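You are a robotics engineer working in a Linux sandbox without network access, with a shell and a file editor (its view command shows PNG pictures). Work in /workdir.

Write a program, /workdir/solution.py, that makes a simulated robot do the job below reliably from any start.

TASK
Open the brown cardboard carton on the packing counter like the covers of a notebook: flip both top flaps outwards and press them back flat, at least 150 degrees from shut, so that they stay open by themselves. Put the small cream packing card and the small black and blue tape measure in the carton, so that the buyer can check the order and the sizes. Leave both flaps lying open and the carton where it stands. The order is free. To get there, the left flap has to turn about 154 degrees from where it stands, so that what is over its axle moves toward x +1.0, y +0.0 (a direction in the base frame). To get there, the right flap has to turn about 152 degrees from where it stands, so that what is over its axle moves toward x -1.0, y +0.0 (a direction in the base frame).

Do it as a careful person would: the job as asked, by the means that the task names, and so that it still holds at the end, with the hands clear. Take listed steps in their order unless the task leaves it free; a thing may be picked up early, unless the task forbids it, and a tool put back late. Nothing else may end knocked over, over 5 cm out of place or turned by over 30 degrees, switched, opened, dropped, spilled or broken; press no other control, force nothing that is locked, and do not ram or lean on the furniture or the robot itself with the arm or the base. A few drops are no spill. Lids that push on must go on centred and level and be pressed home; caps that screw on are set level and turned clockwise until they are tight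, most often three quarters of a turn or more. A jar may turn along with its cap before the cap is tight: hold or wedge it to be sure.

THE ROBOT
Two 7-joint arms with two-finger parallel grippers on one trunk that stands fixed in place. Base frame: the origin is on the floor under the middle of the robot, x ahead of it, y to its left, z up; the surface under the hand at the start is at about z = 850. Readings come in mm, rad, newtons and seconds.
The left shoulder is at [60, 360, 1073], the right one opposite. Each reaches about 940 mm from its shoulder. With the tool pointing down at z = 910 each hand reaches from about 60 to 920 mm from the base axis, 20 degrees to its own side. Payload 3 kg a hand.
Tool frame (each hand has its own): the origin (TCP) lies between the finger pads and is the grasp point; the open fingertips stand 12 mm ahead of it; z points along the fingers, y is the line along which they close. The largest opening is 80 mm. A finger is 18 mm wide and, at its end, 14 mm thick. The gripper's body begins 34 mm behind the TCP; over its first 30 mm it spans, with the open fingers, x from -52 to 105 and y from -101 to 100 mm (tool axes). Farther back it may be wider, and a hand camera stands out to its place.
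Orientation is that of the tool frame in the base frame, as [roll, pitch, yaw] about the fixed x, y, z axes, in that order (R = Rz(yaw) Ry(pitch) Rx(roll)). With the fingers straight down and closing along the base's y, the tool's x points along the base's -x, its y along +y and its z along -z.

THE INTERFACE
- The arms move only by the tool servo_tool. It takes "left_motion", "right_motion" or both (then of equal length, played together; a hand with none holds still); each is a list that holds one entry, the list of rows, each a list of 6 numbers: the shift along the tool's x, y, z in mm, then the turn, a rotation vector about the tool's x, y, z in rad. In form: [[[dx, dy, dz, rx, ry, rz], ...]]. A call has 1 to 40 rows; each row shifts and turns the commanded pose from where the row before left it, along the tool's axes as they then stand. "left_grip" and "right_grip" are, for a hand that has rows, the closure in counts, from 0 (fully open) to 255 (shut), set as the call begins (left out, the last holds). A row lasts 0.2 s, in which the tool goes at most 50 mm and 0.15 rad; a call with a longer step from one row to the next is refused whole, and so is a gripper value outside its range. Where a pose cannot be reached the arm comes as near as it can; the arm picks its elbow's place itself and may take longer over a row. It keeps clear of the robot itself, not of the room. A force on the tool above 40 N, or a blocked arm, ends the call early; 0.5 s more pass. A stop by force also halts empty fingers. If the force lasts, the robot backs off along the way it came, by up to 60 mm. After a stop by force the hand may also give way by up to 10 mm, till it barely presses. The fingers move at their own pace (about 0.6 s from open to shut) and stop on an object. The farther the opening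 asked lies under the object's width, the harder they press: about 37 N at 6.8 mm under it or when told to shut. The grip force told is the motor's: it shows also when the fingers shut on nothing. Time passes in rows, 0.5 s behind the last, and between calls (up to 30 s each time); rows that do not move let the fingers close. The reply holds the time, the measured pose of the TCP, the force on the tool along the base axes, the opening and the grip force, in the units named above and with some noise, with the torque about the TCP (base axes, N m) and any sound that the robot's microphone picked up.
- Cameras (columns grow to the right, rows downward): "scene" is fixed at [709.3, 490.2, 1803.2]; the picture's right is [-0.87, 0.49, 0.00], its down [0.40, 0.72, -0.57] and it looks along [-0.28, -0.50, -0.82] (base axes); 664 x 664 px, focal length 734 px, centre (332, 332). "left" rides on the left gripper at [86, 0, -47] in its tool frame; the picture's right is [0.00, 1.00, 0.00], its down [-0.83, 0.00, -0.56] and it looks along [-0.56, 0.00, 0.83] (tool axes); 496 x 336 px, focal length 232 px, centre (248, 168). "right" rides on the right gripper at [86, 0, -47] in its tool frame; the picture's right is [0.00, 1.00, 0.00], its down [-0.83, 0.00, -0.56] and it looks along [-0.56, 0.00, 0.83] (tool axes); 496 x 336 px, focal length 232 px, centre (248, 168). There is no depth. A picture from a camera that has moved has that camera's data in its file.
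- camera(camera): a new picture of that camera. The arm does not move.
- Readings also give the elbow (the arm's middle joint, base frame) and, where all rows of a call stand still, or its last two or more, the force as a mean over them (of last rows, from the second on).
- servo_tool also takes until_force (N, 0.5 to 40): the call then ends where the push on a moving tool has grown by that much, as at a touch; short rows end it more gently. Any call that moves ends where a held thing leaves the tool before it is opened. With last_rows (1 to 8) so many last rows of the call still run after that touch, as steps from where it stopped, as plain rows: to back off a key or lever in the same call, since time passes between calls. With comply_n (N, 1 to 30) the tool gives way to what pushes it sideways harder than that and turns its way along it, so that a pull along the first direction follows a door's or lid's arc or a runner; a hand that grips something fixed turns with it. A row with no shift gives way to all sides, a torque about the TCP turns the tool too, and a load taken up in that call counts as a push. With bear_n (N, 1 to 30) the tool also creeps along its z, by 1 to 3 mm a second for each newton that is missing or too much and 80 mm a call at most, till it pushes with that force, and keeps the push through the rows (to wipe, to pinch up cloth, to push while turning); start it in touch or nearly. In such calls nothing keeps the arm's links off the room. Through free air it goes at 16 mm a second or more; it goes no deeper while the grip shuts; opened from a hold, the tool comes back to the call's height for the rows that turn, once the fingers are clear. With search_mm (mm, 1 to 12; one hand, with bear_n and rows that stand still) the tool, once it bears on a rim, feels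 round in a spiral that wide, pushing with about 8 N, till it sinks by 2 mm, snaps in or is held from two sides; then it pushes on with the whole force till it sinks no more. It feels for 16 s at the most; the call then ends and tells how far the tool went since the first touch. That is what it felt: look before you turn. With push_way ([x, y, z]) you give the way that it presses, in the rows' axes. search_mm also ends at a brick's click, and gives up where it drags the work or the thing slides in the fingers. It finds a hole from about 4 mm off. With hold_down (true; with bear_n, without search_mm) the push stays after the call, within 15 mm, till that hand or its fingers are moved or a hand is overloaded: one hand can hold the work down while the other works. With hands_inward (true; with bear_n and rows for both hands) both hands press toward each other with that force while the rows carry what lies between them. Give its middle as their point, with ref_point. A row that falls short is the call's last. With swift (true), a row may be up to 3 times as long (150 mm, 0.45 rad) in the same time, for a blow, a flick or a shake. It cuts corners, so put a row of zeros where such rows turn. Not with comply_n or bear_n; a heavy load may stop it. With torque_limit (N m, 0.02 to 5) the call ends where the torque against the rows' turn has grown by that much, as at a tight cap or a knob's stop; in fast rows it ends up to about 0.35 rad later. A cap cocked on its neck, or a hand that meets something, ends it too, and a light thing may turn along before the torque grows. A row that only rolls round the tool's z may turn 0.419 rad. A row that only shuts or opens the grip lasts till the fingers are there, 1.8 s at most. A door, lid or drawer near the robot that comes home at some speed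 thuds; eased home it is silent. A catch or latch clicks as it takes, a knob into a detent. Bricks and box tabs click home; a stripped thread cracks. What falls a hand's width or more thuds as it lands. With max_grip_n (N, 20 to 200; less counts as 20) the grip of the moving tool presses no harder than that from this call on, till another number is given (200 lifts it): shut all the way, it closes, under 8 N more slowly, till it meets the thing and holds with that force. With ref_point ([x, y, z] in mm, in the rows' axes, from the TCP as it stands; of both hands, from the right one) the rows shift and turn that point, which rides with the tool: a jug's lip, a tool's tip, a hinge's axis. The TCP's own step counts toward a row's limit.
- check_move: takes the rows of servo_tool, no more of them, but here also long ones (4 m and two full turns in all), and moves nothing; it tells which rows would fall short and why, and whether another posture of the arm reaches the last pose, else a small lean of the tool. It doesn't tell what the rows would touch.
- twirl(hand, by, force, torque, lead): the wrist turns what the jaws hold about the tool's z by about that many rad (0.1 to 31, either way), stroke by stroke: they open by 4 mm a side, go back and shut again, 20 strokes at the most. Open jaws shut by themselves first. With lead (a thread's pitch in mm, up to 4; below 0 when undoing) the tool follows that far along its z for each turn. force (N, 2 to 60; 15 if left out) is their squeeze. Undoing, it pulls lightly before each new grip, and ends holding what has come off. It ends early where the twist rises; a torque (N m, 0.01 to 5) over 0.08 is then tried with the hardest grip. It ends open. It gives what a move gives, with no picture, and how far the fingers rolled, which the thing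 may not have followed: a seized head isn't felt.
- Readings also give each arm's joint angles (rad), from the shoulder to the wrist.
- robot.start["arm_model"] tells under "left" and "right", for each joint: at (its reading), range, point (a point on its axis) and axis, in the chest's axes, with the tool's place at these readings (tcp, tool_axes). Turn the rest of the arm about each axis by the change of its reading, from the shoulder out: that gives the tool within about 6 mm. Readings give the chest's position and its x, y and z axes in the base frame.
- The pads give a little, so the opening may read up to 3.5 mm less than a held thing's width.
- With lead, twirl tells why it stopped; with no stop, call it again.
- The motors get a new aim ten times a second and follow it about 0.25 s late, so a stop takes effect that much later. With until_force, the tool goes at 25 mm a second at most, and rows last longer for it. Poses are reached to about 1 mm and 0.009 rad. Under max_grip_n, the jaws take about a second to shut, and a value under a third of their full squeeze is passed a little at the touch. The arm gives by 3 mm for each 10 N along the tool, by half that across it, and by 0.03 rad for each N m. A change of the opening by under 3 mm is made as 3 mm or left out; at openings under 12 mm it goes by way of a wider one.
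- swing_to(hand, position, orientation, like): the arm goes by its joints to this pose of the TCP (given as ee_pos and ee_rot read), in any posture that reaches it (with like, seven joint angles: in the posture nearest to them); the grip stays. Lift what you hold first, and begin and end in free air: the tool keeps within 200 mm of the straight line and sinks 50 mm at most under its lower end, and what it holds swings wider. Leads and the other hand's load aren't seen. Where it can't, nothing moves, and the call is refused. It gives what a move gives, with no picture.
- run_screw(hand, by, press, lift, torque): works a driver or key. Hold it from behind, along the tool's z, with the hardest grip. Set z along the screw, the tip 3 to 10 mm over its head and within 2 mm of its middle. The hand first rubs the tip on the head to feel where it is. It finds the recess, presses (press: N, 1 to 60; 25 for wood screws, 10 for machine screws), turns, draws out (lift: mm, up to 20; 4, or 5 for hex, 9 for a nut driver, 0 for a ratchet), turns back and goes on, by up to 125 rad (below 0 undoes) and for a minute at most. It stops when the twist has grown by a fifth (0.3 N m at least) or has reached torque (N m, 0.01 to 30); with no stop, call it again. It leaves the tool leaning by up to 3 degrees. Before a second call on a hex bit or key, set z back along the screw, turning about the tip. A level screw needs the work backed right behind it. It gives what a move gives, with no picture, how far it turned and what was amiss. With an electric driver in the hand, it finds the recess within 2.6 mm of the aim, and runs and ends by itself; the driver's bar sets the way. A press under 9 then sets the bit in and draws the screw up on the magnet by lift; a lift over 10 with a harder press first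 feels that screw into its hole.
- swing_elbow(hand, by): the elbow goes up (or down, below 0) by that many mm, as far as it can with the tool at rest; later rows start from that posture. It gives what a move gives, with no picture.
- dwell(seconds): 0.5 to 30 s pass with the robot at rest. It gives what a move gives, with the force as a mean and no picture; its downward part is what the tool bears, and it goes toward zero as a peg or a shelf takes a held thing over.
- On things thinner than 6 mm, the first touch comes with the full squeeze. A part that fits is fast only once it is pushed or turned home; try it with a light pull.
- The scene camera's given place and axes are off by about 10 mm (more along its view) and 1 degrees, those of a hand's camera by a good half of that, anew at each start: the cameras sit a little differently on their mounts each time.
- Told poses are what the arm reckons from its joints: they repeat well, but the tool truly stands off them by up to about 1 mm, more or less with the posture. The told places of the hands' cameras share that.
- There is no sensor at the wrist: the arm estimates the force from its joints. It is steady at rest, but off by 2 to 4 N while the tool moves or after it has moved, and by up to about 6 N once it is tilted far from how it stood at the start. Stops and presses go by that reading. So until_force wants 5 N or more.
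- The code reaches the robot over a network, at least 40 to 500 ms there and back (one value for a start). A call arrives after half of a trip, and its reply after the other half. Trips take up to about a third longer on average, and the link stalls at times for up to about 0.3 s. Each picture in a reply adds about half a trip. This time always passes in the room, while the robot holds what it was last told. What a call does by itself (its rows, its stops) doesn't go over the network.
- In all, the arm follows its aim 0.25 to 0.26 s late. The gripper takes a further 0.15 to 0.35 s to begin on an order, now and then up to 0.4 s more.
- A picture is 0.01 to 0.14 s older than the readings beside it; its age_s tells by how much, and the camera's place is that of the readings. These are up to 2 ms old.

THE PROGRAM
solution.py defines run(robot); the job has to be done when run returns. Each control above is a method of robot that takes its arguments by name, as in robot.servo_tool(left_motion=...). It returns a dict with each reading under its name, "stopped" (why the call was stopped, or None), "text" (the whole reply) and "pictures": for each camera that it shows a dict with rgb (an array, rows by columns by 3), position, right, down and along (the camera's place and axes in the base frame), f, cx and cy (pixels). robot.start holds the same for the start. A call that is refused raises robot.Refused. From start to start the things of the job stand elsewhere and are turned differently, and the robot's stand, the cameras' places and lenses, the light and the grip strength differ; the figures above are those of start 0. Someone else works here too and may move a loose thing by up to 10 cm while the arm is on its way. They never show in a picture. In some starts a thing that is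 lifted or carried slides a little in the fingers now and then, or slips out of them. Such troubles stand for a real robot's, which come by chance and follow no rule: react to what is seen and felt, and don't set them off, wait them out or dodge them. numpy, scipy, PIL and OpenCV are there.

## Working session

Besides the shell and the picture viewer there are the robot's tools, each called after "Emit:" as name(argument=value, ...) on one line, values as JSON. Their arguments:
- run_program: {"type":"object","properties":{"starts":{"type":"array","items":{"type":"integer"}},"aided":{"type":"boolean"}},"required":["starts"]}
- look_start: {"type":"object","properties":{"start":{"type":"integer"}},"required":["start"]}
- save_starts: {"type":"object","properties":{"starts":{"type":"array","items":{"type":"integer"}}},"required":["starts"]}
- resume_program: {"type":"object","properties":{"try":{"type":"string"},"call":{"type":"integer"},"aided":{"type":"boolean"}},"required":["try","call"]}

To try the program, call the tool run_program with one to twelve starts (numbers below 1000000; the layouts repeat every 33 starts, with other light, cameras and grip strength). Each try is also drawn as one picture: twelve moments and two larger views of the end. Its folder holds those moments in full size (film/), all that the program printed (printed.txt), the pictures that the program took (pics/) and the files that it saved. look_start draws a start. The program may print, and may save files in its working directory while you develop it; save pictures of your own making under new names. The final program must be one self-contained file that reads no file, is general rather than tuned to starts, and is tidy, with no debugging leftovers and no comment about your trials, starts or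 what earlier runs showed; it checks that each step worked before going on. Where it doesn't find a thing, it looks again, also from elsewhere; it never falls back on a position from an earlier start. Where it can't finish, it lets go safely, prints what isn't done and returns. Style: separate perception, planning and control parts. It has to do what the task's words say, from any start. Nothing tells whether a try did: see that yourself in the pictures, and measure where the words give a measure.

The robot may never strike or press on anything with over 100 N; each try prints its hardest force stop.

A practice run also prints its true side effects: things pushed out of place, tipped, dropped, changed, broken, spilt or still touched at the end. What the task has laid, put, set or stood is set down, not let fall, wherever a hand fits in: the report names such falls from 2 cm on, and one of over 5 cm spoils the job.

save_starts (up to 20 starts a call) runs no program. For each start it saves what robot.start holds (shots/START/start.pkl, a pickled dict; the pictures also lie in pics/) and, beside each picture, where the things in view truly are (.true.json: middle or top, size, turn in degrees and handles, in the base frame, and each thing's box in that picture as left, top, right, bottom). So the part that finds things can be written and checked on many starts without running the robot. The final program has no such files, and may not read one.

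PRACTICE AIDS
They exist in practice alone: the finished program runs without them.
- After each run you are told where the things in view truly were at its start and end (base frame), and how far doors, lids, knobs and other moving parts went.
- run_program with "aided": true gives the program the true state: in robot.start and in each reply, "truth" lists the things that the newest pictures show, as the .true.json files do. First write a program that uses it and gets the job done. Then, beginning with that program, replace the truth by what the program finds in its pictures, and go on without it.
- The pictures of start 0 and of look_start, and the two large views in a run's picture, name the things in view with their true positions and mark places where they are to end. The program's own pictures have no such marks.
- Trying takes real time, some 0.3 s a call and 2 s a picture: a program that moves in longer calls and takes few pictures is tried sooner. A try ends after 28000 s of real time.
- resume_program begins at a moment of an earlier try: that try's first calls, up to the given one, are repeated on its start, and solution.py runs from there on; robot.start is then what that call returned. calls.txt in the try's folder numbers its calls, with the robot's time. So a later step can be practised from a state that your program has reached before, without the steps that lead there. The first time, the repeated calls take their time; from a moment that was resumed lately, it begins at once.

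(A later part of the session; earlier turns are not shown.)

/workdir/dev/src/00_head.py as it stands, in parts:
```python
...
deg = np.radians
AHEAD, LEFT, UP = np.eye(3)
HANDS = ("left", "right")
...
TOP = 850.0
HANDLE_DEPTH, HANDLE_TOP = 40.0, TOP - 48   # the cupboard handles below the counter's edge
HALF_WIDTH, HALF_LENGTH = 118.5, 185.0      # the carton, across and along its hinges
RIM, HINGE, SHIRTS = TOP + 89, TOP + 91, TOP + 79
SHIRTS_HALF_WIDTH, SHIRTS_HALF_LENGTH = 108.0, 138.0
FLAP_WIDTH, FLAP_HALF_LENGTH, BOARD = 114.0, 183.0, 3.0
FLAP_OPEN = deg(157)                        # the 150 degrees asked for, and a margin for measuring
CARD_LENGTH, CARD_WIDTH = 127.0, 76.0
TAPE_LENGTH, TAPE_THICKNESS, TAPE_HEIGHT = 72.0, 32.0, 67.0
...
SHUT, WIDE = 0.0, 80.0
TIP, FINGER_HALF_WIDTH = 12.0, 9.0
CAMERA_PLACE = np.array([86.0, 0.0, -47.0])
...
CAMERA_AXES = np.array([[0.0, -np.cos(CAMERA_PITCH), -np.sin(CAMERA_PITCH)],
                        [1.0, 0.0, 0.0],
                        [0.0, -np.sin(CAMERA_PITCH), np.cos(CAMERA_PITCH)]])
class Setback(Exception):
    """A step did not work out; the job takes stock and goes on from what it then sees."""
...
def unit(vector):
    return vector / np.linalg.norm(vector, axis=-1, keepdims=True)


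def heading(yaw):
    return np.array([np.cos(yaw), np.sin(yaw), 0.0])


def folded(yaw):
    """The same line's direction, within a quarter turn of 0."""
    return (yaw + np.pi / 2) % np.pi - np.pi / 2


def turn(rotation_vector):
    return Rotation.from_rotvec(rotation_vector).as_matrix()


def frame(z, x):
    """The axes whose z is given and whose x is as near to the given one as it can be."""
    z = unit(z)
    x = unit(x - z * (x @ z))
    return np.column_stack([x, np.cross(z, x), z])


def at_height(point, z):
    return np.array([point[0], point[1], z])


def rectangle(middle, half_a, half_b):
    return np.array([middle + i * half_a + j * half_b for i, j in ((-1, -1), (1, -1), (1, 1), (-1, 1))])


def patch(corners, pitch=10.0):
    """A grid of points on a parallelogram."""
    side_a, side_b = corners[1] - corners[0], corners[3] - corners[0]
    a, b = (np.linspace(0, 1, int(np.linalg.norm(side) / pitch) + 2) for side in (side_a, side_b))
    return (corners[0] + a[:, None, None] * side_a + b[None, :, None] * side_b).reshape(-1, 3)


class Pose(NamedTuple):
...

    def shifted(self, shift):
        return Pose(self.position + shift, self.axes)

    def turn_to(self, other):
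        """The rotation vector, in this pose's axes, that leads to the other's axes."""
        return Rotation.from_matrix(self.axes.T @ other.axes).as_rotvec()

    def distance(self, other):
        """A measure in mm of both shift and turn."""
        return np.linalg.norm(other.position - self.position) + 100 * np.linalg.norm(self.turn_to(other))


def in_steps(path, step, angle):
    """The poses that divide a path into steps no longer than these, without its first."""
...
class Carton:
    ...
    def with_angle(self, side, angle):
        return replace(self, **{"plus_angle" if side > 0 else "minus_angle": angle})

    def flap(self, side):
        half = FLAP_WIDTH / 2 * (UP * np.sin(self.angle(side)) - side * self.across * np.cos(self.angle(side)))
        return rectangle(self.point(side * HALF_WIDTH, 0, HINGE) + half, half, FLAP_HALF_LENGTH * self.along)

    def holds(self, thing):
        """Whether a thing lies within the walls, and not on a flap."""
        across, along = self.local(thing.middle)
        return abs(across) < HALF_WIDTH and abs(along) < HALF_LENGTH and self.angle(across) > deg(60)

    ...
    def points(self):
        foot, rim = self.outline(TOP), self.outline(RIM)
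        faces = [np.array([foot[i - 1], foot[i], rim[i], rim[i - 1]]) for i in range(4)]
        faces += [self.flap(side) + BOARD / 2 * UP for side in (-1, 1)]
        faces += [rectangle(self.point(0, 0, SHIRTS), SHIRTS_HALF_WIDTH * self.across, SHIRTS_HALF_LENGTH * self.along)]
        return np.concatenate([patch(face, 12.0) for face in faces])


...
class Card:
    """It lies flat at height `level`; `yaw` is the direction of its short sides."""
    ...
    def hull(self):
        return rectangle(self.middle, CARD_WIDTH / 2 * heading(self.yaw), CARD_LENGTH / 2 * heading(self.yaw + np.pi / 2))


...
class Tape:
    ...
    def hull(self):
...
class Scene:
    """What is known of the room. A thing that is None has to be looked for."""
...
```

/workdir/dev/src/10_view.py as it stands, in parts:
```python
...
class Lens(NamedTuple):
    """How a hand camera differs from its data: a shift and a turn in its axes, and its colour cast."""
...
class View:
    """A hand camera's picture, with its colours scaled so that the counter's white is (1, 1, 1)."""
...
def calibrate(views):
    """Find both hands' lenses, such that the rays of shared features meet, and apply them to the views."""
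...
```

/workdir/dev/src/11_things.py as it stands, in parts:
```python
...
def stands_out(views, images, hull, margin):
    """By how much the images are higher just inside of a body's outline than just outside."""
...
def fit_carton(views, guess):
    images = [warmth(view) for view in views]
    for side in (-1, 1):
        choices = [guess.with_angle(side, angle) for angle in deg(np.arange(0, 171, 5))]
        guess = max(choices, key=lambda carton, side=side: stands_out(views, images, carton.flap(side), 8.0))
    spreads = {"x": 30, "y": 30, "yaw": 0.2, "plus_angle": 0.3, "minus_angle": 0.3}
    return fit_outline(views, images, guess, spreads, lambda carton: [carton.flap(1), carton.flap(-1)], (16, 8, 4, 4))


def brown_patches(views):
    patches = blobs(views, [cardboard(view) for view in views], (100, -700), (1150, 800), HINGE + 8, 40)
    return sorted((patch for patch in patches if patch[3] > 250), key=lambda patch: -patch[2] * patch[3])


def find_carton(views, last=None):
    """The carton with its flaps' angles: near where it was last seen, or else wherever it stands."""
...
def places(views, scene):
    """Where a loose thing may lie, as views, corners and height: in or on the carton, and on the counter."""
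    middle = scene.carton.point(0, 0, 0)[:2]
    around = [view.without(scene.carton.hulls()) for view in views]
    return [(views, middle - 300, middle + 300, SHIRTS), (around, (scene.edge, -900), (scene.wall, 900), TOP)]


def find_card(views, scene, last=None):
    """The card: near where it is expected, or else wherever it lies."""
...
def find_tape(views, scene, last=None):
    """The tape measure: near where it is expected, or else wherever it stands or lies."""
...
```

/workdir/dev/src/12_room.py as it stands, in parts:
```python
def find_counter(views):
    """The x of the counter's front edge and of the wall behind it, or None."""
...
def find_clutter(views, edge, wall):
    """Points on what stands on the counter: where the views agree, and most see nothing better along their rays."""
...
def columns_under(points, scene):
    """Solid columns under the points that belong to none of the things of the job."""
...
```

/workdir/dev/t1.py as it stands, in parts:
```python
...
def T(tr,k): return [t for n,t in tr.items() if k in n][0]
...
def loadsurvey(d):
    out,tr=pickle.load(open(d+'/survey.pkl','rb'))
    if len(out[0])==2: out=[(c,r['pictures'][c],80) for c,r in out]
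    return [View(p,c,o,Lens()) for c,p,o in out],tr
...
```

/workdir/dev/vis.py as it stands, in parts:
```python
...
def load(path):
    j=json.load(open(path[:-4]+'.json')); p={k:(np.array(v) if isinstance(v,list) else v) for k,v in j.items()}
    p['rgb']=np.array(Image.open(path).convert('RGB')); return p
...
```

View /workdir/dev/b.png

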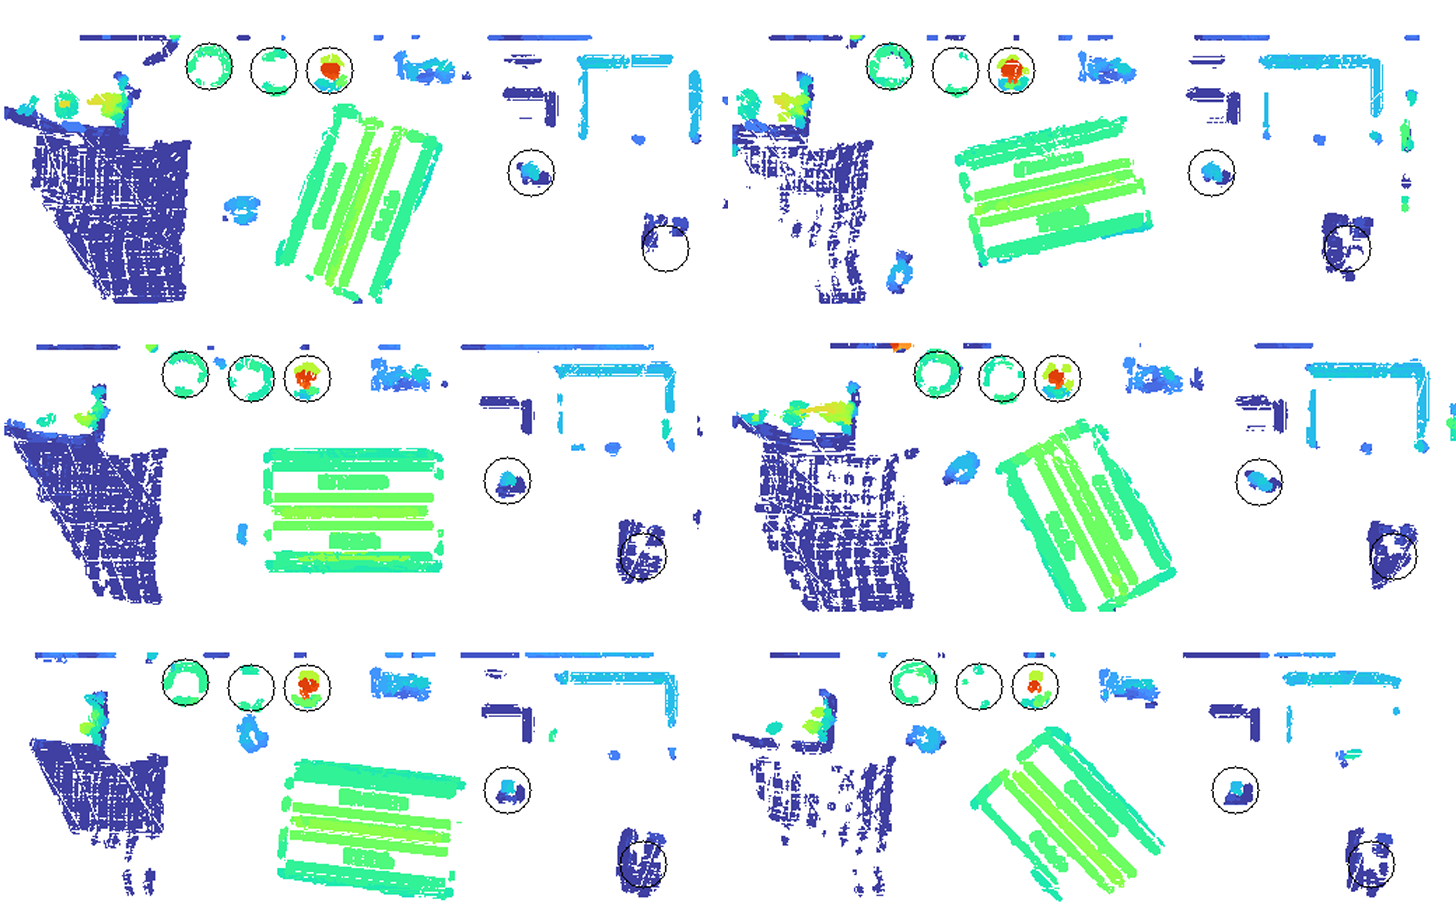

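```bash
cd /workdir/dev; python3 - <<'E'
s=open('src/12_room.py').read()
s=s.replace('>= 24]','>= 18]').rstrip()+'\n\n\n'
open('src/12_room.py','w').write(s)
s=open('src/00_head.py').read()
a=s.index('        faces += [rectangle(self.point(0, 0, SHIRTS)'); b=s.index('        return np.concatenate([patch(face, 12.0)')
s=s[:a]+s[b:]
s=s.replace('''    def shifted(self, shift):
        return Pose(self.position + shift, self.axes)
''','''    def shifted(self, shift):
        return Pose(self.position + shift, self.axes)

    def carried(self, thing, goal):
        """This pose, moved along with a thing that goes to its goal."""
        rotation = turn((goal.yaw - thing.yaw) * UP)
        return Pose(goal.middle + rotation @ (self.position - thing.middle), rotation @ self.axes)

    def local(self, points):
        return (points - self.position) @ self.axes
''')
open('src/00_head.py','w').write(s)
s=open('src/11_things.py').read()
a=s.index('    for side in (-1, 1):\n        choices = [guess.with_angle'); b=s.index('    spreads = {"x": 30, "y": 30, "yaw": 0.2')
s=s[:a]+'''    for side in (-1, 1):
        angles = np.append(guess.angle(side), deg(np.arange(0, 171, 5)))
        scores = np.array([stands_out(views, images, guess.with_angle(side, angle).flap(side), 8.0) for angle in angles])
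        if scores.max() > max(1.3 * scores[0], 0.08):
            guess = guess.with_angle(side, angles[scores.argmax()])
'''+s[b:]
s+='''def card_in_fingers(view, depth):
    """Whether the card shows, edge on, as a pale line against the dark shirts."""
    rows = slice(int(view.middle[1] - depth), int(view.middle[1] + 50))
    strip = view.colour[rows, int(view.middle[0]) - 25:int(view.middle[0]) + 26, 1]
    line = cv2.morphologyEx(strip, cv2.MORPH_TOPHAT, np.ones((1, 21)))
    return np.median(line.max(1)) > 0.12


'''
s=s.replace('def card_in_fingers(view, depth):','def card_in_fingers(view):').replace('view.middle[1] - depth','view.middle[1] - 10')
open('src/11_things.py','w').write(s)
E
cat > src/20_plan.py <<'E'
# ======================================================================================
# Planning
# ======================================================================================

WRIST_REACH = (285.0, 800.0)    # how near to its shoulder, and how far from it, an arm takes its wrist
WRIST = np.array([0.0, 0.0, -210.0])
OVERHANG = 31.0                 # of the card, over the counter's edge
SCOOP_SKEW, SCOOP_TILT, LAY_TILT = deg(50), deg(35), deg(60)
SCOOP_DEPTH, HELD_DEPTH = 8.0, 3.0      # of the TCP beyond the card's edge: aimed at, and once it is gripped
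SCOOP_OFFSET = 15.0             # of the TCP from the card's middle, toward the wrist


class Plan(NamedTuple):
    """Legs of poses for one hand. The first leg is the one pose where it waits, clear of everything."""
    hand: str
    legs: list
    opening: float
    cost: float
    room: float
    goal: object = None

    @property
    def start(self):
        return self.legs[0][0]

    @property
    def path(self):
        return [pose for leg in self.legs for pose in leg]


def leaning(way, lean):
    """Tool axes with the camera toward `way` and the fingers pointing down and, by `lean`, that way too."""
    return frame(way * np.sin(lean) - UP * np.cos(lean), way)


def tool_pose(point, axes, tool_point):
    """The pose that puts this point of the tool at that point of the room."""
    return Pose(point - axes @ np.array(tool_point, float), axes)


def camera_pose(position, target, yaw):
    """The pose from which the hand's camera looks at a spot of the counter, the picture's top toward `yaw`."""
    position = np.array(position, float)
    along = unit(at_height(target, TOP) - position)
    return tool_pose(position, frame(along, np.cross(-heading(yaw), along)) @ CAMERA_AXES.T, CAMERA_PLACE)


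def watch_poses(x, y):
    """Where the hands wait, out of each other's way, and see a carton that stands at x, y."""
    return {hand: camera_pose((min(x - 130, 480), y + side * 370, 1340), (x + 30, y + side * 60), deg(180 - side * 55))
            for hand, side in zip(HANDS, (1, -1))}


def first_poses():
    return {"left": camera_pose((400, 170, 1340), (600, 140), np.pi),
            "right": camera_pose((400, -360, 1330), (560, -290), np.pi)}


def survey_poses(x, y, shift):
    """Pairs of poses that show the whole counter round a carton at x, y; `shift` moves the cameras."""
    table = (((530, 110, 120, 150, 155), (530, -430, 40, -370, 210)),
             ((540, 380, 120, 260, 205), (540, -150, 110, -170, 165)),
             ((380, 330, 60, 260, 175), (380, -170, 60, -120, 195)))
    return [{hand: camera_pose(np.array([place_x, y + place_y, 1325]) + shift, (x + aim_x, y + aim_y), deg(yaw))
             for hand, (place_x, place_y, aim_x, aim_y, yaw) in zip(HANDS, row)} for row in table]


def hand_boxes(opening):
    """The hand as boxes in its tool frame, each as its low and its high corner: the body, and the fingers."""
    body = [((-20, -100, -100), (20, 100, -34)), ((-32, -60, -110), (32, 60, -65)),
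            ((-54, -17, -89), (-20, 17, -53)), ((20, -10, -90), (76, 10, -62)), ((76, -15, -85), (113, 15, -45)),
            ((-78, 12, -168), (-12, 78, -102)), ((-45, -45, -160), (45, 45, -100)), ((-55, -55, -310), (55, 55, -160))]
    finger = np.array([((-9, 0, -6), (9, 15, TIP)), ((-9, 3, -14), (9, 21, -6)), ((-11, 8, -34), (11, 26, -14))])
    finger = finger + [0, opening / 2, 0]
    return np.array(body, float), np.concatenate([finger, np.sort(finger * [1, -1, 1], axis=1)])


def obstacles(scene, carton=True, tape=True):
    parts = [scene.clutter]
    if carton:
        parts.append(scene.carton.points())
    if tape and scene.tape:
        parts.append(scene.tape.hull())
    return np.concatenate(parts)


def clearance(scene, points, path, opening, load=None):
    """The least distance along a path, up to 40 mm, of the hand and its load from the points and the furniture."""
    body, fingers = hand_boxes(opening)
    boxes = np.concatenate([body, fingers] + ([[(load.min(0), load.max(0))]] if load is not None else []))
    corners = np.concatenate([list(itertools.product(*box.T)) for box in body])
    least = 40.0
    for pose in path[:1] + in_steps(path, 25.0, 0.2):
        local = pose.local(points)
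        local = local[np.all((local > boxes[:, 0].min(0) - least) & (local < boxes[:, 1].max(0) + least), axis=1)]
        gaps = np.maximum(boxes[:, :1] - local, local - boxes[:, 1:])
        distances = np.linalg.norm(np.maximum(gaps, 0), axis=2) + np.minimum(gaps.max(2), 0)
        x, _, z = (pose.position + corners @ pose.axes.T).T
        counter = np.maximum(scene.edge - x, z - TOP)
        handles = np.maximum(scene.edge - HANDLE_DEPTH - x, z - HANDLE_TOP)
        least = min(distances.min(initial=least), counter.min(), handles.min(), scene.wall - x.max())
        if least < 0:
            break
    return least


def routes(scene, start, goal, opening, load=None):
    """Ways to a pose, over whatever lies between: the shorter turn first, then the other way round."""
    points = obstacles(scene, tape=load is None or scene.tape is not None)
    needed = min(25.0, *(clearance(scene, points, [pose], opening, load) - 2 for pose in (start, goal)))
    if start.distance(goal) < 40:
        yield [goal]
        return
    for extra in (0, 2 * np.pi):
        for rise in (0, 50, 110, 180, 260):
            top = max(start.position[2], goal.position[2]) + rise
            over = [Pose(at_height(pose.position, top), pose.axes) for pose in (start, goal)]
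            twist = -np.sign(start.turn_to(goal)[2]) * extra
            parts = np.linspace(0, 1, 5)
            across = [Pose(over[0].position + part * (over[1].position - over[0].position),
                           start.axes @ turn(part * start.turn_to(goal)) @ turn(part * twist * UP)) for part in parts]
            if clearance(scene, points, [start] + across + [goal], opening, load) >= needed:
                yield across + [goal]
                break


def ranked(plans, hands_at, shoulders):
    """The plans that leave room for the hand, the most promising first."""
    def price(plan):
        reach = [np.linalg.norm(pose.position + pose.axes @ WRIST - shoulders[plan.hand]) for pose in plan.path]
        strain = max(0, WRIST_REACH[0] - min(reach)) + max(0, max(reach) - WRIST_REACH[1])
        squeeze = 3 * max(0, 20 - plan.room) + 30 * max(0, 6 - plan.room)
        return plan.cost + 10 * strain + squeeze + 0.05 * hands_at[plan.hand].distance(plan.start)

    return sorted((plan for plan in plans if plan.room > 0), key=price)


def flap_legs(carton, side, offset):
    """Wait above a flap's free edge, dip beside it, hook under it, swing it over, press it flat, and leave.

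    The poses are those of the shut fingertips' leading edge, out from the hinge and up. Once the flap
    is hooked, that edge keeps to the flap's own circle till the flap is steep enough to slide on it.
    """
    way, angle = side * carton.across, max(carton.angle(side), deg(1))

    def pose(out, up, lean):
        point = carton.point(side * HALF_WIDTH, offset, HINGE + up) + out * way
        return tool_pose(point, leaning(way, deg(lean)), (FINGER_HALF_WIDTH, 0, TIP))

    def polar(radius, bearing):
        return np.array([-radius * np.cos(bearing), radius * np.sin(bearing)])

    if angle < deg(30):
        out, up = polar(FLAP_WIDTH, angle) - [0, BOARD / 2]
        depth = min(9.0, up - (SHIRTS + 8.5 - HINGE))
        dip, hook = (out - 9, up - depth), (out + depth * np.tan(deg(30)) + 2.5, up - depth)
    else:
        dip, hook = polar(FLAP_WIDTH + 8, angle - deg(20)), polar(80, angle - deg(20))
    radius, first = np.hypot(*hook), np.arctan2(hook[1], -hook[0])
    turned = np.array([part for part in (3, 6, 10, 15, 20, 26, *range(35, 170, 12)) if first + deg(part) < deg(153)])
    radii = np.minimum(radius, np.interp(turned, (0, 10, 25, 45, 90), (radius, radius - 0.5, radius - 4, radius - 12, 80)))
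    swing = [pose(*polar(r, first + deg(part)), np.interp(part, (0, 30), (30, 45))) for r, part in zip(radii, turned)]
    flat = pose(75, 29, 45)
    return [[pose(dip[0], dip[1] + 120, 30)], [pose(dip[0], dip[1] + 35, 30)], [pose(*dip, 30)], [pose(*hook, 30)],
            swing, [flat], [flat.shifted(90 * UP)]]


def flap_plans(scene, side):
    points = obstacles(scene, carton=False)
    for offset in (0, -40, 40, -75, 75):
        legs = flap_legs(scene.carton, side, offset)
        room = clearance(scene, points, [pose for leg in legs for pose in leg], SHUT)
        for hand in HANDS:
            yield Plan(hand, legs, SHUT, 0.3 * abs(offset) + 60 * abs(twist_from_rest(legs[0][0], hand)), room)


def twist_from_rest(pose, hand):
    """About how far the last joint stands from the middle of its range, for a tool that points down."""
    bearing = np.arctan2(pose.position[1] - (360 if hand == "left" else -360), pose.position[0])
    twist = np.arctan2(-pose.axes[1, 0], -pose.axes[0, 0]) - bearing - np.pi / 4
    return (twist + np.pi) % (2 * np.pi) - np.pi


def tape_grasps(scene):
    """Wait above the tape measure, and come down with the fingers on both sides of it."""
    tape, points = scene.tape, obstacles(scene, tape=False)
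    if tape.upright:
        grips = [(0, TAPE_THICKNESS, height, 2.0 * (height - 46)) for height in (46, 52, 58, 63)] + [(1, TAPE_LENGTH, 41, 90)]
    else:
        grips = [(0, TAPE_HEIGHT, 17, 0), (1, TAPE_LENGTH, 17, 40)]
    for (quarter, width, height, cost), half, lean in itertools.product(grips, (0, 1), deg([0, 20, -20, 35])):
        axes = leaning(heading(tape.yaw + quarter * np.pi / 2 + half * np.pi), lean)
        grasp, opening = Pose(at_height(tape.middle, tape.level + height), axes), min(WIDE, width + 22)
        legs = [[grasp.shifted(-75 * axes[:, 2])], [grasp]]
        room = clearance(scene, points, [legs[0][0], grasp], opening)
        for hand in HANDS:
            yield Plan(hand, legs, opening, cost + 60 * abs(lean) + 15 * abs(twist_from_rest(grasp, hand)), room)


def tape_places(scene, pick, tape):
    """Stand the tape measure on the shirts in a corner of the carton, where a flap is open."""
    carton, points, grasp = scene.carton, obstacles(scene), pick.legs[1][0]
    sides = [side for side in (-1, 1) if carton.angle(side) > deg(120)]
    for side, end, quarter in itertools.product(sides, (-1, 1), range(4)):
        half_size = np.array([TAPE_LENGTH, TAPE_THICKNESS if tape.upright else TAPE_HEIGHT]) / 2
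        x, y, _ = carton.point(side * 56, end * (SHIRTS_HALF_LENGTH - 18 - half_size[1 - quarter % 2]), 0)
        goal = replace(tape, x=x, y=y, yaw=carton.yaw + quarter * np.pi / 2, level=SHIRTS)
        down = grasp.carried(tape, goal)
        legs = [[down.shifted(45 * UP)], [down], [down.shifted(-70 * down.axes[:, 2])]]
        on_card = scene.card is not None and np.linalg.norm(scene.card.middle - goal.middle) < 110
        cost = 0.3 * grasp.distance(down) + 15 * abs(twist_from_rest(down, pick.hand)) + 200 * on_card
        yield Plan(pick.hand, legs, pick.opening, cost, clearance(scene, points, [legs[0][0], down], pick.opening), goal)


def card_strokes(scene, goal, hands=HANDS):
    """Press on the far part of the card with both open fingers, and draw it toward its goal."""
    card, points = scene.card, obstacles(scene)
    goal = replace(goal, yaw=card.yaw + np.clip(goal.yaw - card.yaw, -deg(45), deg(45)))
    if abs(card.yaw) > deg(12):
        goal = replace(goal, x=max(goal.x, scene.edge + 55))
    for lean, back in itertools.product(deg([30, 15, 0, -15]), (24, 10)):
        way = heading(card.yaw)
        touch = tool_pose(card.middle + back * way + 4 * UP, leaning(-way, lean), (-np.sign(lean) * FINGER_HALF_WIDTH, 0, TIP))
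        end = touch.carried(card, goal)
        legs = [[touch.shifted(110 * UP)], [touch], [end], [end.shifted(110 * UP)]]
        room = clearance(scene, points, [legs[0][0], touch, end], WIDE, touch.local(card.hull() + 4 * UP))
        for hand in hands:
            yield Plan(hand, legs, WIDE, 60 * abs(lean - deg(30)) + 2 * (24 - back), room, goal)


def card_grip(yaw, skew, tilt):
    """Tool axes for a card that slopes down by `tilt` toward `yaw`; also its directions down the slope and along it."""
    along = heading(yaw + np.pi / 2)
    slope = turn(tilt * along)
    axes = slope @ frame(heading(yaw + skew), heading(yaw + skew + np.sign(skew) * np.pi / 2))
    return axes, slope @ heading(yaw), along


def card_scoop(scene, card, hand, skew, cost=0.0):
    """Bring the lower finger under the card's overhang, lift it a little, and (once it is gripped) take it away.

    The hand comes from the side, since there is no room for it between the counter and the shoulder.
    """
    axes, slope, along = card_grip(card.yaw, skew, SCOOP_TILT)
    inward = heading(card.yaw)
    rim = card.middle - CARD_WIDTH / 2 * inward - np.sign(skew) * SCOOP_OFFSET * along
    touch = Pose(rim + WIDE / 2 * np.cross(slope, along) + SCOOP_DEPTH * slope, axes)
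    legs = [[touch.shifted(70 * UP - 29 * inward)], [touch.shifted(-8 * UP - 29 * inward), touch.shifted(-8 * UP)],
            [touch.shifted(14 * UP)], [touch.shifted(30 * UP + 10 * inward), touch.shifted(150 * UP + 45 * inward)]]
    room = clearance(scene, obstacles(scene), [pose for leg in legs for pose in leg], WIDE)
    return Plan(hand, legs, WIDE, cost, room, (card, skew))


def card_stations(scene):
    """Places along the counter's edge to which the card can be slid, and from which it can be scooped up."""
    for shift, skew in itertools.product(np.arange(-240, 241, 15), (-SCOOP_SKEW, SCOOP_SKEW)):
        goal = Card(scene.edge + CARD_WIDTH / 2 - OVERHANG, scene.card.y + shift, 0.0, TOP)
        sliding = max(plan.room for plan in card_strokes(scene, goal))
        for hand in HANDS:
            plan = card_scoop(scene, goal, hand, skew, 0.5 * abs(shift) + 3 * max(0, 20 - sliding) + 200 * (hand == "left"))
            yield plan._replace(room=plan.room if sliding > 0 else sliding)


def held_card(pose, skew):
    """Where the card's corners are in the tool frame, once it is scooped up."""
    axes, slope, along = card_grip(0.0, skew, 0.0)
    middle = (CARD_WIDTH / 2 - HELD_DEPTH) * slope + np.sign(skew) * SCOOP_OFFSET * along
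    return rectangle(middle, CARD_WIDTH / 2 * slope, CARD_LENGTH / 2 * along) @ axes


def card_places(scene, hand, skew):
    """Stand the card's far edge on the shirts; once the fingers are open, let it down and draw them out."""
    carton, points = scene.carton, obstacles(scene)
    for yaw, across, along in itertools.product(deg(np.arange(0, 360, 15)), (0, -25, 25), (0, -35, 35, -65, 65)):
        goal = Card(*carton.point(across, along, 0)[:2], carton.yaw + yaw, SHIRTS)
        margin = np.min([SHIRTS_HALF_WIDTH, SHIRTS_HALF_LENGTH] - np.abs(carton.local(goal.hull())))
        apart = np.linalg.norm((patch(goal.hull())[:, None] - scene.tape.hull())[..., :2], axis=2).min() if scene.tape else 40
        if margin < 10 or apart < 20:
            continue
        axes, slope, sideways = card_grip(goal.yaw, skew, LAY_TILT)
        foot = goal.middle + CARD_WIDTH / 2 * heading(goal.yaw) - np.sign(skew) * SCOOP_OFFSET * sideways + 1.5 * UP
        down = Pose(foot - (CARD_WIDTH - HELD_DEPTH) * slope, axes)
        low = down.shifted(-11 * UP - 5 * heading(goal.yaw))
        out = low.shifted(-24 * heading(goal.yaw))
        legs = [[down.shifted(70 * UP)], [down], [low, out], [out.shifted(110 * UP)]]
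        room = clearance(scene, points, [legs[0][0], down, low, out, legs[3][0]], WIDE)
        pointing = np.arctan2(axes[1, 2], axes[0, 2])
        cost = 80 * abs(pointing - deg(35 if hand == "right" else -35)) + 2 * max(0, 30 - margin) + 2 * max(0, 40 - apart)
        yield Plan(hand, legs, WIDE, cost, room, replace(goal, yaw=folded(goal.yaw)))


E
cat > src/30_control.py <<'E'
# ======================================================================================
# Control
# ======================================================================================

FAST, SLOW, GENTLE = 40.0, 15.0, 5.0    # mm a row
GUARD = 12.0                            # N; a push that ends a move near things


def rows_along(path, step, angle):
    poses = path[:1] + in_steps(path, step, angle)
    return [[float(value) for value in (*a.local(b.position), *a.turn_to(b))] for a, b in zip(poses, poses[1:])]


def grip_counts(opening):
    return int(round(255 * (1 - opening / WIDE)))


class Arms:
    """The two arms and their cameras."""

    def __init__(self, robot):
        self.robot, self.state = robot, robot.start
        self.lenses = {hand: Lens() for hand in HANDS}
        chest = np.array(robot.start["chest position"])
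        self.shoulders = {hand: chest + robot.start["arm_model"][hand]["point"][0] for hand in HANDS}

    def pose(self, hand):
        return Pose(np.array(self.state[hand + "_ee_pos"], float),
                    Rotation.from_euler("xyz", self.state[hand + "_ee_rot"]).as_matrix())

    def opening(self, hand):
        return float(self.state[hand + "_gripper_width"])

    def view(self, hand, reply):
        return View(reply["pictures"][hand], hand, self.opening(hand), self.lenses[hand])

    def look(self, hand):
        return self.view(hand, self.robot.camera(camera=hand))

    def can_follow(self, hand, path):
        rows = rows_along([self.pose(hand)] + path, 1000.0, 2.0)
        try:
            return "would fall short" not in self.robot.check_move(**{hand + "_motion": [rows]})["text"]
        except self.robot.Refused:
            return False

    def servo(self, **arguments):
        """One call of the servo; gives why it was stopped, or None."""
        try:
            self.state = self.robot.servo_tool(**arguments)
        except self.robot.Refused as refusal:
            raise Setback(f"a move was refused: {refusal}") from refusal
        return self.state["stopped"]

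    def feel(self, hand, path, step, opening=None, **options):
        """Follow a path as far as the tool gets; gives why it was stopped, or None."""
        rows = rows_along([self.pose(hand)] + path, step, 0.13)
        if opening is not None:
            options[hand + "_grip"] = grip_counts(opening)
        for first in range(0, len(rows), 40):
            stopped = self.servo(**{hand + "_motion": [rows[first:first + 40]]}, **options)
            if stopped:
                return stopped
        return None

    def move(self, hand, path, step=FAST, opening=None, **options):
        stopped = self.feel(hand, path, step, opening, **options)
        if stopped or self.pose(hand).distance(path[-1]) > 15:
            raise Setback(stopped or f"the {hand} hand fell short")

    def move_both(self, goals):
        """Take both hands, with shut fingers, straight to poses in free air, as near as they get."""
        rows = {hand: rows_along([self.pose(hand), goal], FAST, 0.13)[:40] for hand, goal in goals.items()}
        count = max(len(part) for part in rows.values())
        self.servo(**{hand + "_motion": [part + [[0.0] * 6] * (count - len(part))] for hand, part in rows.items()},
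                   **{hand + "_grip": grip_counts(SHUT) for hand in goals})

    def swing(self, hand, goal):
        try:
            self.state = self.robot.swing_to(hand=hand, position=goal.position.tolist(),
                                             orientation=Rotation.from_matrix(goal.axes).as_euler("xyz").tolist())
        except self.robot.Refused as refusal:
            raise Setback(f"a swing was refused: {refusal}") from refusal

    def grip(self, hand, opening):
        self.servo(**{hand + "_motion": [[[0.0] * 6] * 3], hand + "_grip": grip_counts(opening)})

    def drag(self, hand, start, end, force):
        """From just above a surface: press down on it, and keep pressing through the move from `start` to `end`."""
        push = {"bear_n": force, "push_way": (-UP @ start.axes).tolist()}
        stopped = self.servo(**{hand + "_motion": [[[0.0] * 6] * 6]}, **push)
        sunk = (self.pose(hand).position - start.position) * UP
        if stopped or abs(sunk[2]) > 12:
            raise Setback(stopped or "the fingers did not bear on the card")
        self.move(hand, [end.shifted(sunk)], 8.0, **push)

    def set_down(self, hand, goal):
        """Lower what the hand holds till it touches, which is expected at `goal`."""
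        self.move(hand, [goal.shifted(18 * UP)], SLOW)
        for _ in range(4):
            before = self.pose(hand).position[2]
            self.feel(hand, [goal.shifted(-6 * UP)], 2.0, until_force=6)
            height = self.pose(hand).position[2]
            if height < goal.position[2] + 2 or height > before - 1.5:
                return


E
cat > src/40_job.py <<'E'
# ======================================================================================
# The job
# ======================================================================================

TRIES = 5


class Job:
    def __init__(self, robot):
        self.arms, self.scene, self.tries = Arms(robot), None, Counter()
        self.expected = {"tape": None, "card": None}

    def do(self):
        self.survey()
        while steps := [step for step in self.steps_left() if self.tries[step[0]] < TRIES]:
            name, action = steps[0]
            self.tries[name] += 1
            try:
                action()
            except Setback as setback:
                print(f"{name}: {setback}")
            self.stand_back()
            self.take_stock()

    def steps_left(self):
        """What is still to do, in the order to do it: names and actions."""
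        scene, carton = self.scene, self.scene.carton
        tape_side = np.sign(carton.local(scene.tape.middle)[0]) if scene.tape else 0
        sides = sorted((-1, 1), key=lambda side: (carton.angle(side) < deg(30), side == tape_side))
        flaps = [(f"open the {'far' if side > 0 else 'near'} flap", lambda side=side: self.open_flap(side))
                 for side in sides if carton.angle(side) < FLAP_OPEN]
        tape = [] if scene.tape and carton.holds(scene.tape) else [("put the tape measure in", self.put_tape)]
        card = [] if scene.card and carton.holds(scene.card) else [("put the card in", self.put_card)]
        return flaps[:-1] + tape + flaps[-1:] + card

    # ---- Looking

    def views_from(self, pairs):
        views = []
        for goals in pairs:
            self.arms.move_both(goals)
            views += [self.arms.look(hand) for hand in HANDS]
        return views

    def tour(self, x, y, number):
        """Pictures of the whole counter; each number takes them from other places."""
        shift = number * np.array([-20.0, 45.0 * (-1) ** number, -10.0])
        return self.views_from(survey_poses(x, y, shift) + [watch_poses(x, y)])

    def survey(self):
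        views = [self.arms.view(hand, self.arms.state) for hand in HANDS] + self.views_from([first_poses()])
        for number in range(3):
            patches = brown_patches(views)
            middle = np.mean([self.arms.pose(hand).position for hand in HANDS], axis=0) + 150 * AHEAD
            views = views[:4] + self.tour(*(patches[0] if patches else middle)[:2], number)
            self.arms.lenses = calibrate(views)
            counter, carton = find_counter(views), find_carton(views)
            if counter and carton:
                scene = self.scene = Scene(*counter, carton, np.empty((0, 3)))
                scene.tape, scene.card = find_tape(views, scene), find_card(views, scene)
                scene.clutter = columns_under(find_clutter(views, *counter), scene)
                return
        raise Setback("the carton and the counter were not found")

    def take_stock(self):
        """Look at the carton from where the hands wait, and further afield if something is missing."""
        scene, views = self.scene, [self.arms.look(hand) for hand in HANDS]
        for number in range(3):
            carton = find_carton(views, scene.carton)
            if carton:
                scene.carton = carton
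                scene.tape = find_tape(views, scene, scene.tape or self.expected["tape"]) or scene.tape
                scene.card = find_card(views, scene, scene.card or self.expected["card"]) or scene.card
            if carton and scene.tape and scene.card or self.tries["look round"] >= 2 * TRIES:
                return
            self.tries["look round"] += 1
            views = self.tour(scene.carton.x, scene.carton.y, number)

    def see_carton(self, hand):
        carton = find_carton([self.arms.look(hand)], self.scene.carton)
        if carton is None:
            raise Setback("the carton is not where it was")
        self.scene.carton = carton

    def see_tape(self, hand):
        self.scene.tape = find_tape([self.arms.look(hand)], self.scene, self.scene.tape)
        if self.scene.tape is None:
            raise Setback("the tape measure is not where it was")

    def see_card(self, hand, expected=None):
        self.scene.card = find_card([self.arms.look(hand)], self.scene, expected or self.scene.card)
        if self.scene.card is None:
            raise Setback("the card is not where it was")

    # ---- Getting about

    def choose(self, plans, load=None):
        """The best of these plans that the arm can follow, and the way to its start."""
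        arms = self.arms
        for plan in ranked(plans, {hand: arms.pose(hand) for hand in HANDS}, arms.shoulders)[:30]:
            opening = plan.opening if load is None else arms.opening(plan.hand)
            for route in routes(self.scene, arms.pose(plan.hand), plan.start, opening, load):
                if arms.can_follow(plan.hand, route + plan.path[1:]):
                    return plan, route
        raise Setback("there is no room for the hand, or no arm reaches")

    def approach(self, plans, see):
        """Go to the start of the best plan and look from there, till what is seen leaves the plan as it is."""
        plan, route = self.choose(plans())
        for _ in range(4):
            hand = plan.hand
            self.arms.move(hand, route, opening=plan.opening)
            see(hand)
            plan, route = self.choose(plan for plan in plans() if plan.hand == hand)
            if self.arms.pose(hand).distance(plan.start) < 25:
                self.arms.move(hand, route, SLOW, plan.opening)
                return plan
        raise Setback("things keep moving")

    def stand_back(self):
        """Take both hands up and aside, to where they watch the carton."""
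        arms = self.arms
        for hand, goal in watch_poses(self.scene.carton.x, self.scene.carton.y).items():
            for _ in range(3):
                if arms.pose(hand).distance(goal) < 40:
                    break
                try:
                    if arms.pose(hand).position[2] < 1000:
                        self.back_out(hand)
                    ways = routes(self.scene, arms.pose(hand), goal, arms.opening(hand))
                    route = next((way for way in ways if arms.can_follow(hand, way)), None)
                    if route:
                        arms.move(hand, route)
                    else:
                        arms.move(hand, [arms.pose(hand).shifted(max(0, 1200 - arms.pose(hand).position[2]) * UP)])
                        arms.swing(hand, goal)
                except Setback as setback:
                    print(f"stand back: {setback}")
            if arms.opening(hand) > 5:
                arms.grip(hand, SHUT)

    def back_out(self, hand):
        pose = self.arms.pose(hand)
        clear = pose.shifted(-20 * pose.axes[:, 2])
        self.arms.move(hand, [clear, clear.shifted(60 * UP)], SLOW)

    # ---- The steps

    def open_flap(self, side):
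        plan = self.approach(lambda: flap_plans(self.scene, side), self.see_carton)
        _, near, dip, hook, swing, flat, away = plan.legs
        arms, hand = self.arms, plan.hand
        arms.move(hand, near)
        arms.move(hand, dip, GENTLE, until_force=GUARD)
        arms.move(hand, hook, GENTLE)
        arms.move(hand, swing, 18.0)
        arms.move(hand, flat, GENTLE)
        self.scene.carton = self.scene.carton.with_angle(side, deg(165))
        arms.move(hand, away)

    def put_tape(self):
        scene, arms = self.scene, self.arms
        if scene.tape is None or max(scene.carton.angle(-1), scene.carton.angle(1)) < deg(120):
            raise Setback("the tape measure is not in sight, or the carton is shut")
        pick = self.approach(lambda: tape_grasps(scene), self.see_tape)
        hand, tape, grasp = pick.hand, scene.tape, pick.legs[1][0]
        scene.tape = None
        self.expected["tape"] = tape
        try:
            arms.move(hand, [grasp], SLOW, until_force=GUARD)
            arms.grip(hand, SHUT)
            self.check_tape(hand)
            arms.move(hand, [grasp.shifted(12 * UP), pick.start], SLOW)
            place, route = self.choose(tape_places(scene, pick, tape), grasp.local(tape.hull()))
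            arms.move(hand, route, 30.0)
            self.check_tape(hand)
            self.expected["tape"] = place.goal
            arms.set_down(hand, place.legs[1][0])
        except Setback:
            self.put_back(pick, grasp, arms.opening(hand) > 20 and arms.opening(hand) < pick.opening - 4)
            raise
        arms.grip(hand, pick.opening)
        arms.move(hand, place.legs[2], SLOW)

    def check_tape(self, hand):
        if self.arms.opening(hand) < TAPE_THICKNESS - 10:
            raise Setback("the tape measure is not in the fingers")

    def put_back(self, pick, pose, holding):
        """Let go safely: set what the hand still holds down where it was taken from."""
        arms, hand = self.arms, pick.hand
        if holding and arms.pose(hand).distance(pose) > 6:
            arms.move(hand, next(routes(self.scene, arms.pose(hand), pose.shifted(60 * UP), WIDE), [pick.start]))
            arms.set_down(hand, pose)
        arms.grip(hand, pick.opening)

    def put_card(self):
        scene, arms = self.scene, self.arms
        if scene.card is None or min(scene.carton.angle(-1), scene.carton.angle(1)) < deg(120):
            raise Setback("the card is not in sight, or the carton is not open")
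        pick = self.slide_card()
        hand, (card, skew) = pick.hand, pick.goal
        _, under, lift, away = pick.legs
        scene.card = None
        self.expected["card"] = card
        arms.move(hand, under, 8.0, until_force=GUARD)
        arms.move(hand, lift, GENTLE)
        arms.grip(hand, SHUT)
        try:
            arms.move(hand, away, 25.0)
            place, route = self.choose(card_places(scene, hand, skew), held_card(arms.pose(hand), skew))
            arms.move(hand, route, 30.0)
        except Setback:
            self.put_back(pick, lift[0], True)
            raise
        self.expected["card"] = place.goal
        if not card_in_fingers(arms.look(hand)):
            print("put the card in: the card does not show in the fingers")
        _, down, out, leave = place.legs
        arms.move(hand, [down[0].shifted(18 * UP)], SLOW)
        arms.feel(hand, down, 2.0, until_force=5)
        arms.grip(hand, WIDE)
        arms.move(hand, out, GENTLE)
        arms.move(hand, leave)

    def slide_card(self):
        """Slide the card till it overhangs the counter's edge; gives the plan to scoop it up, begun."""
        scene, arms = self.scene, self.arms
        station, _ = self.choose(card_stations(scene))
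        hand, (goal, skew) = station.hand, station.goal
        for _ in range(8):
            card = scene.card
            if -3 < card.x - goal.x < 4 and abs(card.y - goal.y) < 8 and abs(card.yaw) < deg(5):
                pick, route = self.choose([card_scoop(scene, card, hand, skew)])
                arms.move(hand, route, opening=WIDE)
                return pick
            stroke = self.approach(lambda: card_strokes(scene, goal, [hand]), self.see_card)
            _, touch, end, away = stroke.legs
            arms.move(hand, [touch[0].shifted(15 * UP)], 25.0)
            arms.move(hand, touch, GENTLE)
            arms.drag(hand, touch[0], end[0], 7.0)
            arms.move(hand, [end[0].shifted(6 * UP)] + away, 25.0)
            self.see_card(hand, stroke.goal)
        raise Setback("the card does not slide to the edge")


def run(robot):
    job = Job(robot)
    try:
        job.do()
    except Setback as setback:
        print(f"Stopped: {setback}")
    left = [name for name, _ in job.steps_left()] if job.scene else ["all of the job"]
    print("Not done: " + ", ".join(left) if left else "Done.")
E
cat > debug.py <<'E'


# ---- dev only
import time as _time, os as _os
np.set_printoptions(precision=1, suppress=True, linewidth=200)
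_LOG=open('log.txt','w'); _TR={}; _N=Counter()
def _log(*a): print(*a,file=_LOG,flush=True)
class _Robot:
    def __init__(s,r): s.r=r; s.start=r.start; s.Refused=r.Refused; s.note(r.start); s.t=0
    def note(s,rep):
        t=rep.get('truth')
        if t:
            for x in (t.get('things',t) if isinstance(t,dict) else t): _TR[x['name']]=x
    def __getattr__(s,name):
        def call(**k):
            rep=getattr(s.r,name)(**k); s.note(rep); _N[name]+=1
            if name=='check_move':
                if 'fall short' in rep['text']: _log('      check',rep['text'][:150].replace('\n',' '))
            elif name!='camera':
                hs=[h for h in HANDS if h+'_motion' in k or k.get('hand')==h]
                if len(hs)==1:
                    h=hs[0]; _log('      %5.1f %s'%(rep['time'],h[0]),len(k.get(h+'_motion',[[]])[0]),np.array(rep[h+'_ee_pos']),'F',rep[h+'_ft_force'],'w',rep[h+'_gripper_width'],'q',np.array(rep[h+'_joint angles']),'ez',rep[h+'_elbow'][2],(rep['stopped'] or '')[:110],*[x for x in rep if 'sound' in x and rep[x]])
            return rep
        return call
def _T(k):
    r=[t for n,t in _TR.items() if k in n]; return r[0] if r else None
def _wrap(name):
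    f=globals()[name]
    def g(views,*a):
        t0=_time.time(); r=f(views,*a); s=''
        if r and name=='find_carton':
            s=np.array([r.x,r.y,*np.degrees([r.yaw,r.plus_angle,r.minus_angle])]); t=_T('carton')
            if t: s=f"{s} err {np.array([r.x-t['centre'][0],r.y-t['centre'][1],np.degrees(folded(r.yaw-deg(t['yaw'])))])} true {_T('left flap')['now']} {_T('right flap')['now']}"
        elif r:
            t=_T('packing card' if name=='find_card' else 'tape measure'); s=f"{r.middle} {np.degrees(r.yaw):.0f} {getattr(r,'upright','')}"
            if t: s+=f" err {np.array([*(r.middle-t['centre']),np.degrees(folded(r.yaw-deg(t['yaw']+90*(name=='find_card'))))])}"
        _log('   ',name,len(views),s or None,'%.1fs'%(_time.time()-t0)); return r
    globals()[name]=g
for _n in ('find_carton','find_card','find_tape'): _wrap(_n)
_choose=Job.choose
def _c(self,plans,load=None):
    t0=_time.time(); p,r=_choose(self,plans,load); _log('    plan',p.hand,p.start.position,'z',np.round(p.start.axes[:,2],2).tolist(),'cost %.0f room %.0f open %.0f'%(p.cost,p.room,p.opening),'%.1fs'%(_time.time()-t0)); return p,r
Job.choose=_c
for _n in ('open_flap','put_tape','put_card','take_stock'):
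    def _mk(n,f):
        def g(self,*a):
            _log(n,*a)
            try: return f(self,*a)
            except Setback as e: _log('  SETBACK',e); raise
        return g
    setattr(Job,_n,_mk(_n,getattr(Job,_n)))
_cif=card_in_fingers
def card_in_fingers(v):
    r=_cif(v); t=_T('packing card'); s=''
    if t:
        tool=Pose(v.told.position-v.told.axes@CAMERA_AXES.T@CAMERA_PLACE,v.told.axes@CAMERA_AXES.T); s=tool.local(np.array(t['centre'])),held_card(None,-SCOOP_SKEW).mean(0)
    _log('    in fingers',r,s); return r
_run=run
def run(robot):
    t0=_time.time(); _run(_Robot(robot)); _log('END',dict(_N),'%.0fs'%(_time.time()-t0))
E
cat > mk.sh <<'E'
cd /workdir; cat dev/src/*.py > solution.py; [ "$1" = clean ] || cat dev/debug.py >> solution.py; python3 -c "import ast;ast.parse(open('solution.py').read())"; wc -l solution.py
E
sh mk.sh; python3 - <<'E'
from t1 import *
views,tr=loadsurvey('../runs/013_start2'); calibrate(views); e=find_counter(views); sc=Scene(*e,find_carton(views),None); sc.tape=find_tape(views,sc); sc.card=find_card(views,sc); sc.clutter=columns_under(find_clutter(views,*e),sc)
at=watch_poses(sc.carton.x,sc.carton.y); sh={'left':np.array([60,360,1073.]),'right':np.array([60,-360,1073.])}
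def show(name,pl):
    t0=time.time(); pl=list(pl); r=ranked(pl,at,sh); print(name,len(pl),len(r),'%.1fs'%(time.time()-t0))
    for p in r[:3]: print('   ',p.hand,p.start.position,p.start.axes[:,2],p.start.axes[:,0],'%.0f %.0f %.0f'%(p.cost,p.room,p.opening),len(list(routes(sc,at[p.hand],p.start,p.opening))))
    return r[0]
print(len(sc.clutter)); show('flap',flap_plans(sc,1)); sc.carton=sc.carton.with_angle(1,deg(167)).with_angle(-1,deg(2))
p=show('tape',tape_grasps(sc)); t=sc.tape; sc.tape=None; q=show('place',tape_places(sc,p,t)); sc.tape=q.goal
show('flap',flap_plans(sc,-1)); sc.carton=sc.carton.with_angle(-1,deg(167))
s=show('station',card_stations(sc)); show('stroke',card_strokes(sc,s.goal[0])); show('lay',card_places(sc,'right',s.goal[1]))
E
```

```text
1369 solution.py
2449
flap 10 10 0.0s
    right [ 502.7   50.9 1076. ] [ 0.5 -0.  -0.9] [ 0.9 -0.   0.5] 100 40 0 2
    right [ 502.7   90.9 1076. ] [ 0.5 -0.  -0.9] [ 0.9 -0.   0.5] 109 40 0 2
    right [ 502.7   10.9 1076. ] [ 0.5 -0.  -0.9] [ 0.9 -0.   0.5] 115 40 0 2
tape 80 6 0.1s
    left [472.2 300.7 960. ] [-0.  -0.3 -0.9] [-0.1 -0.9  0.3] 123 13 80 2
    left [474.5 317.9 951. ] [-0.1 -0.6 -0.8] [-0.1 -0.8  0.6] 139 18 80 2
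    left [472.2 300.7 960. ] [-0.  -0.3 -0.9] [ 0.1  0.9 -0.3] 146 14 80 2
place 8 8 0.0s
    left [ 575.3  134.9 1015. ] [-0.3  0.  -0.9] [-0.9  0.   0.3] 107 40 80 2
    left [ 575.3  154.9 1015. ] [-0.  -0.3 -0.9] [-0.  -0.9  0.3] 75 11 80 2
    left [ 575.3  -33.1 1015. ] [-0.3  0.  -0.9] [-0.9  0.   0.3] 147 40 80 2
flap 10 2 0.0s
    left [ 537.5  -24.1 1063.4] [-0.5  0.  -0.9] [-0.9  0.   0.5] 32 24 0 2
    right [ 537.5  -24.1 1063.4] [-0.5  0.  -0.9] [-0.9  0.   0.5] 103 24 0 2
station 132 78 1.8s
    right [ 264.1 -474.3  948.7] [ 0.5  0.8 -0.4] [-0.6  0.6  0.4] 45 5 80 2
    right [ 264.1 -489.3  948.7] [ 0.5  0.8 -0.4] [-0.6  0.6  0.4] 70 5 80 2
    right [ 264.1 -459.3  948.7] [ 0.5  0.8 -0.4] [-0.6  0.6  0.4] 38 5 80 2
stroke 16 16 0.0s
    right [ 430.8 -369.3  979.4] [-0.5  0.  -0.9] [-0.9  0.   0.5] 0 20 80 2
    right [ 427.  -369.3  978.4] [-0.3  0.  -1. ] [-1.   0.   0.3] 16 23 80 2
    right [ 416.8 -369.3  979.4] [-0.5  0.  -0.9] [-0.9  0.   0.5] 28 23 80 2
lay 98 67 0.3s
    right [ 504.3  -15.6 1064.2] [ 0.8 -0.3 -0.6] [0.6 0.4 0.7] 81 35 80 2
    right [ 504.3   14.4 1064.2] [ 0.8 -0.3 -0.6] [0.6 0.4 0.7] 81 35 80 2
    right [ 545.8    0.9 1064.2] [ 0.3  0.8 -0.6] [-0.4  0.6  0.7] 84 21 80 2
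```

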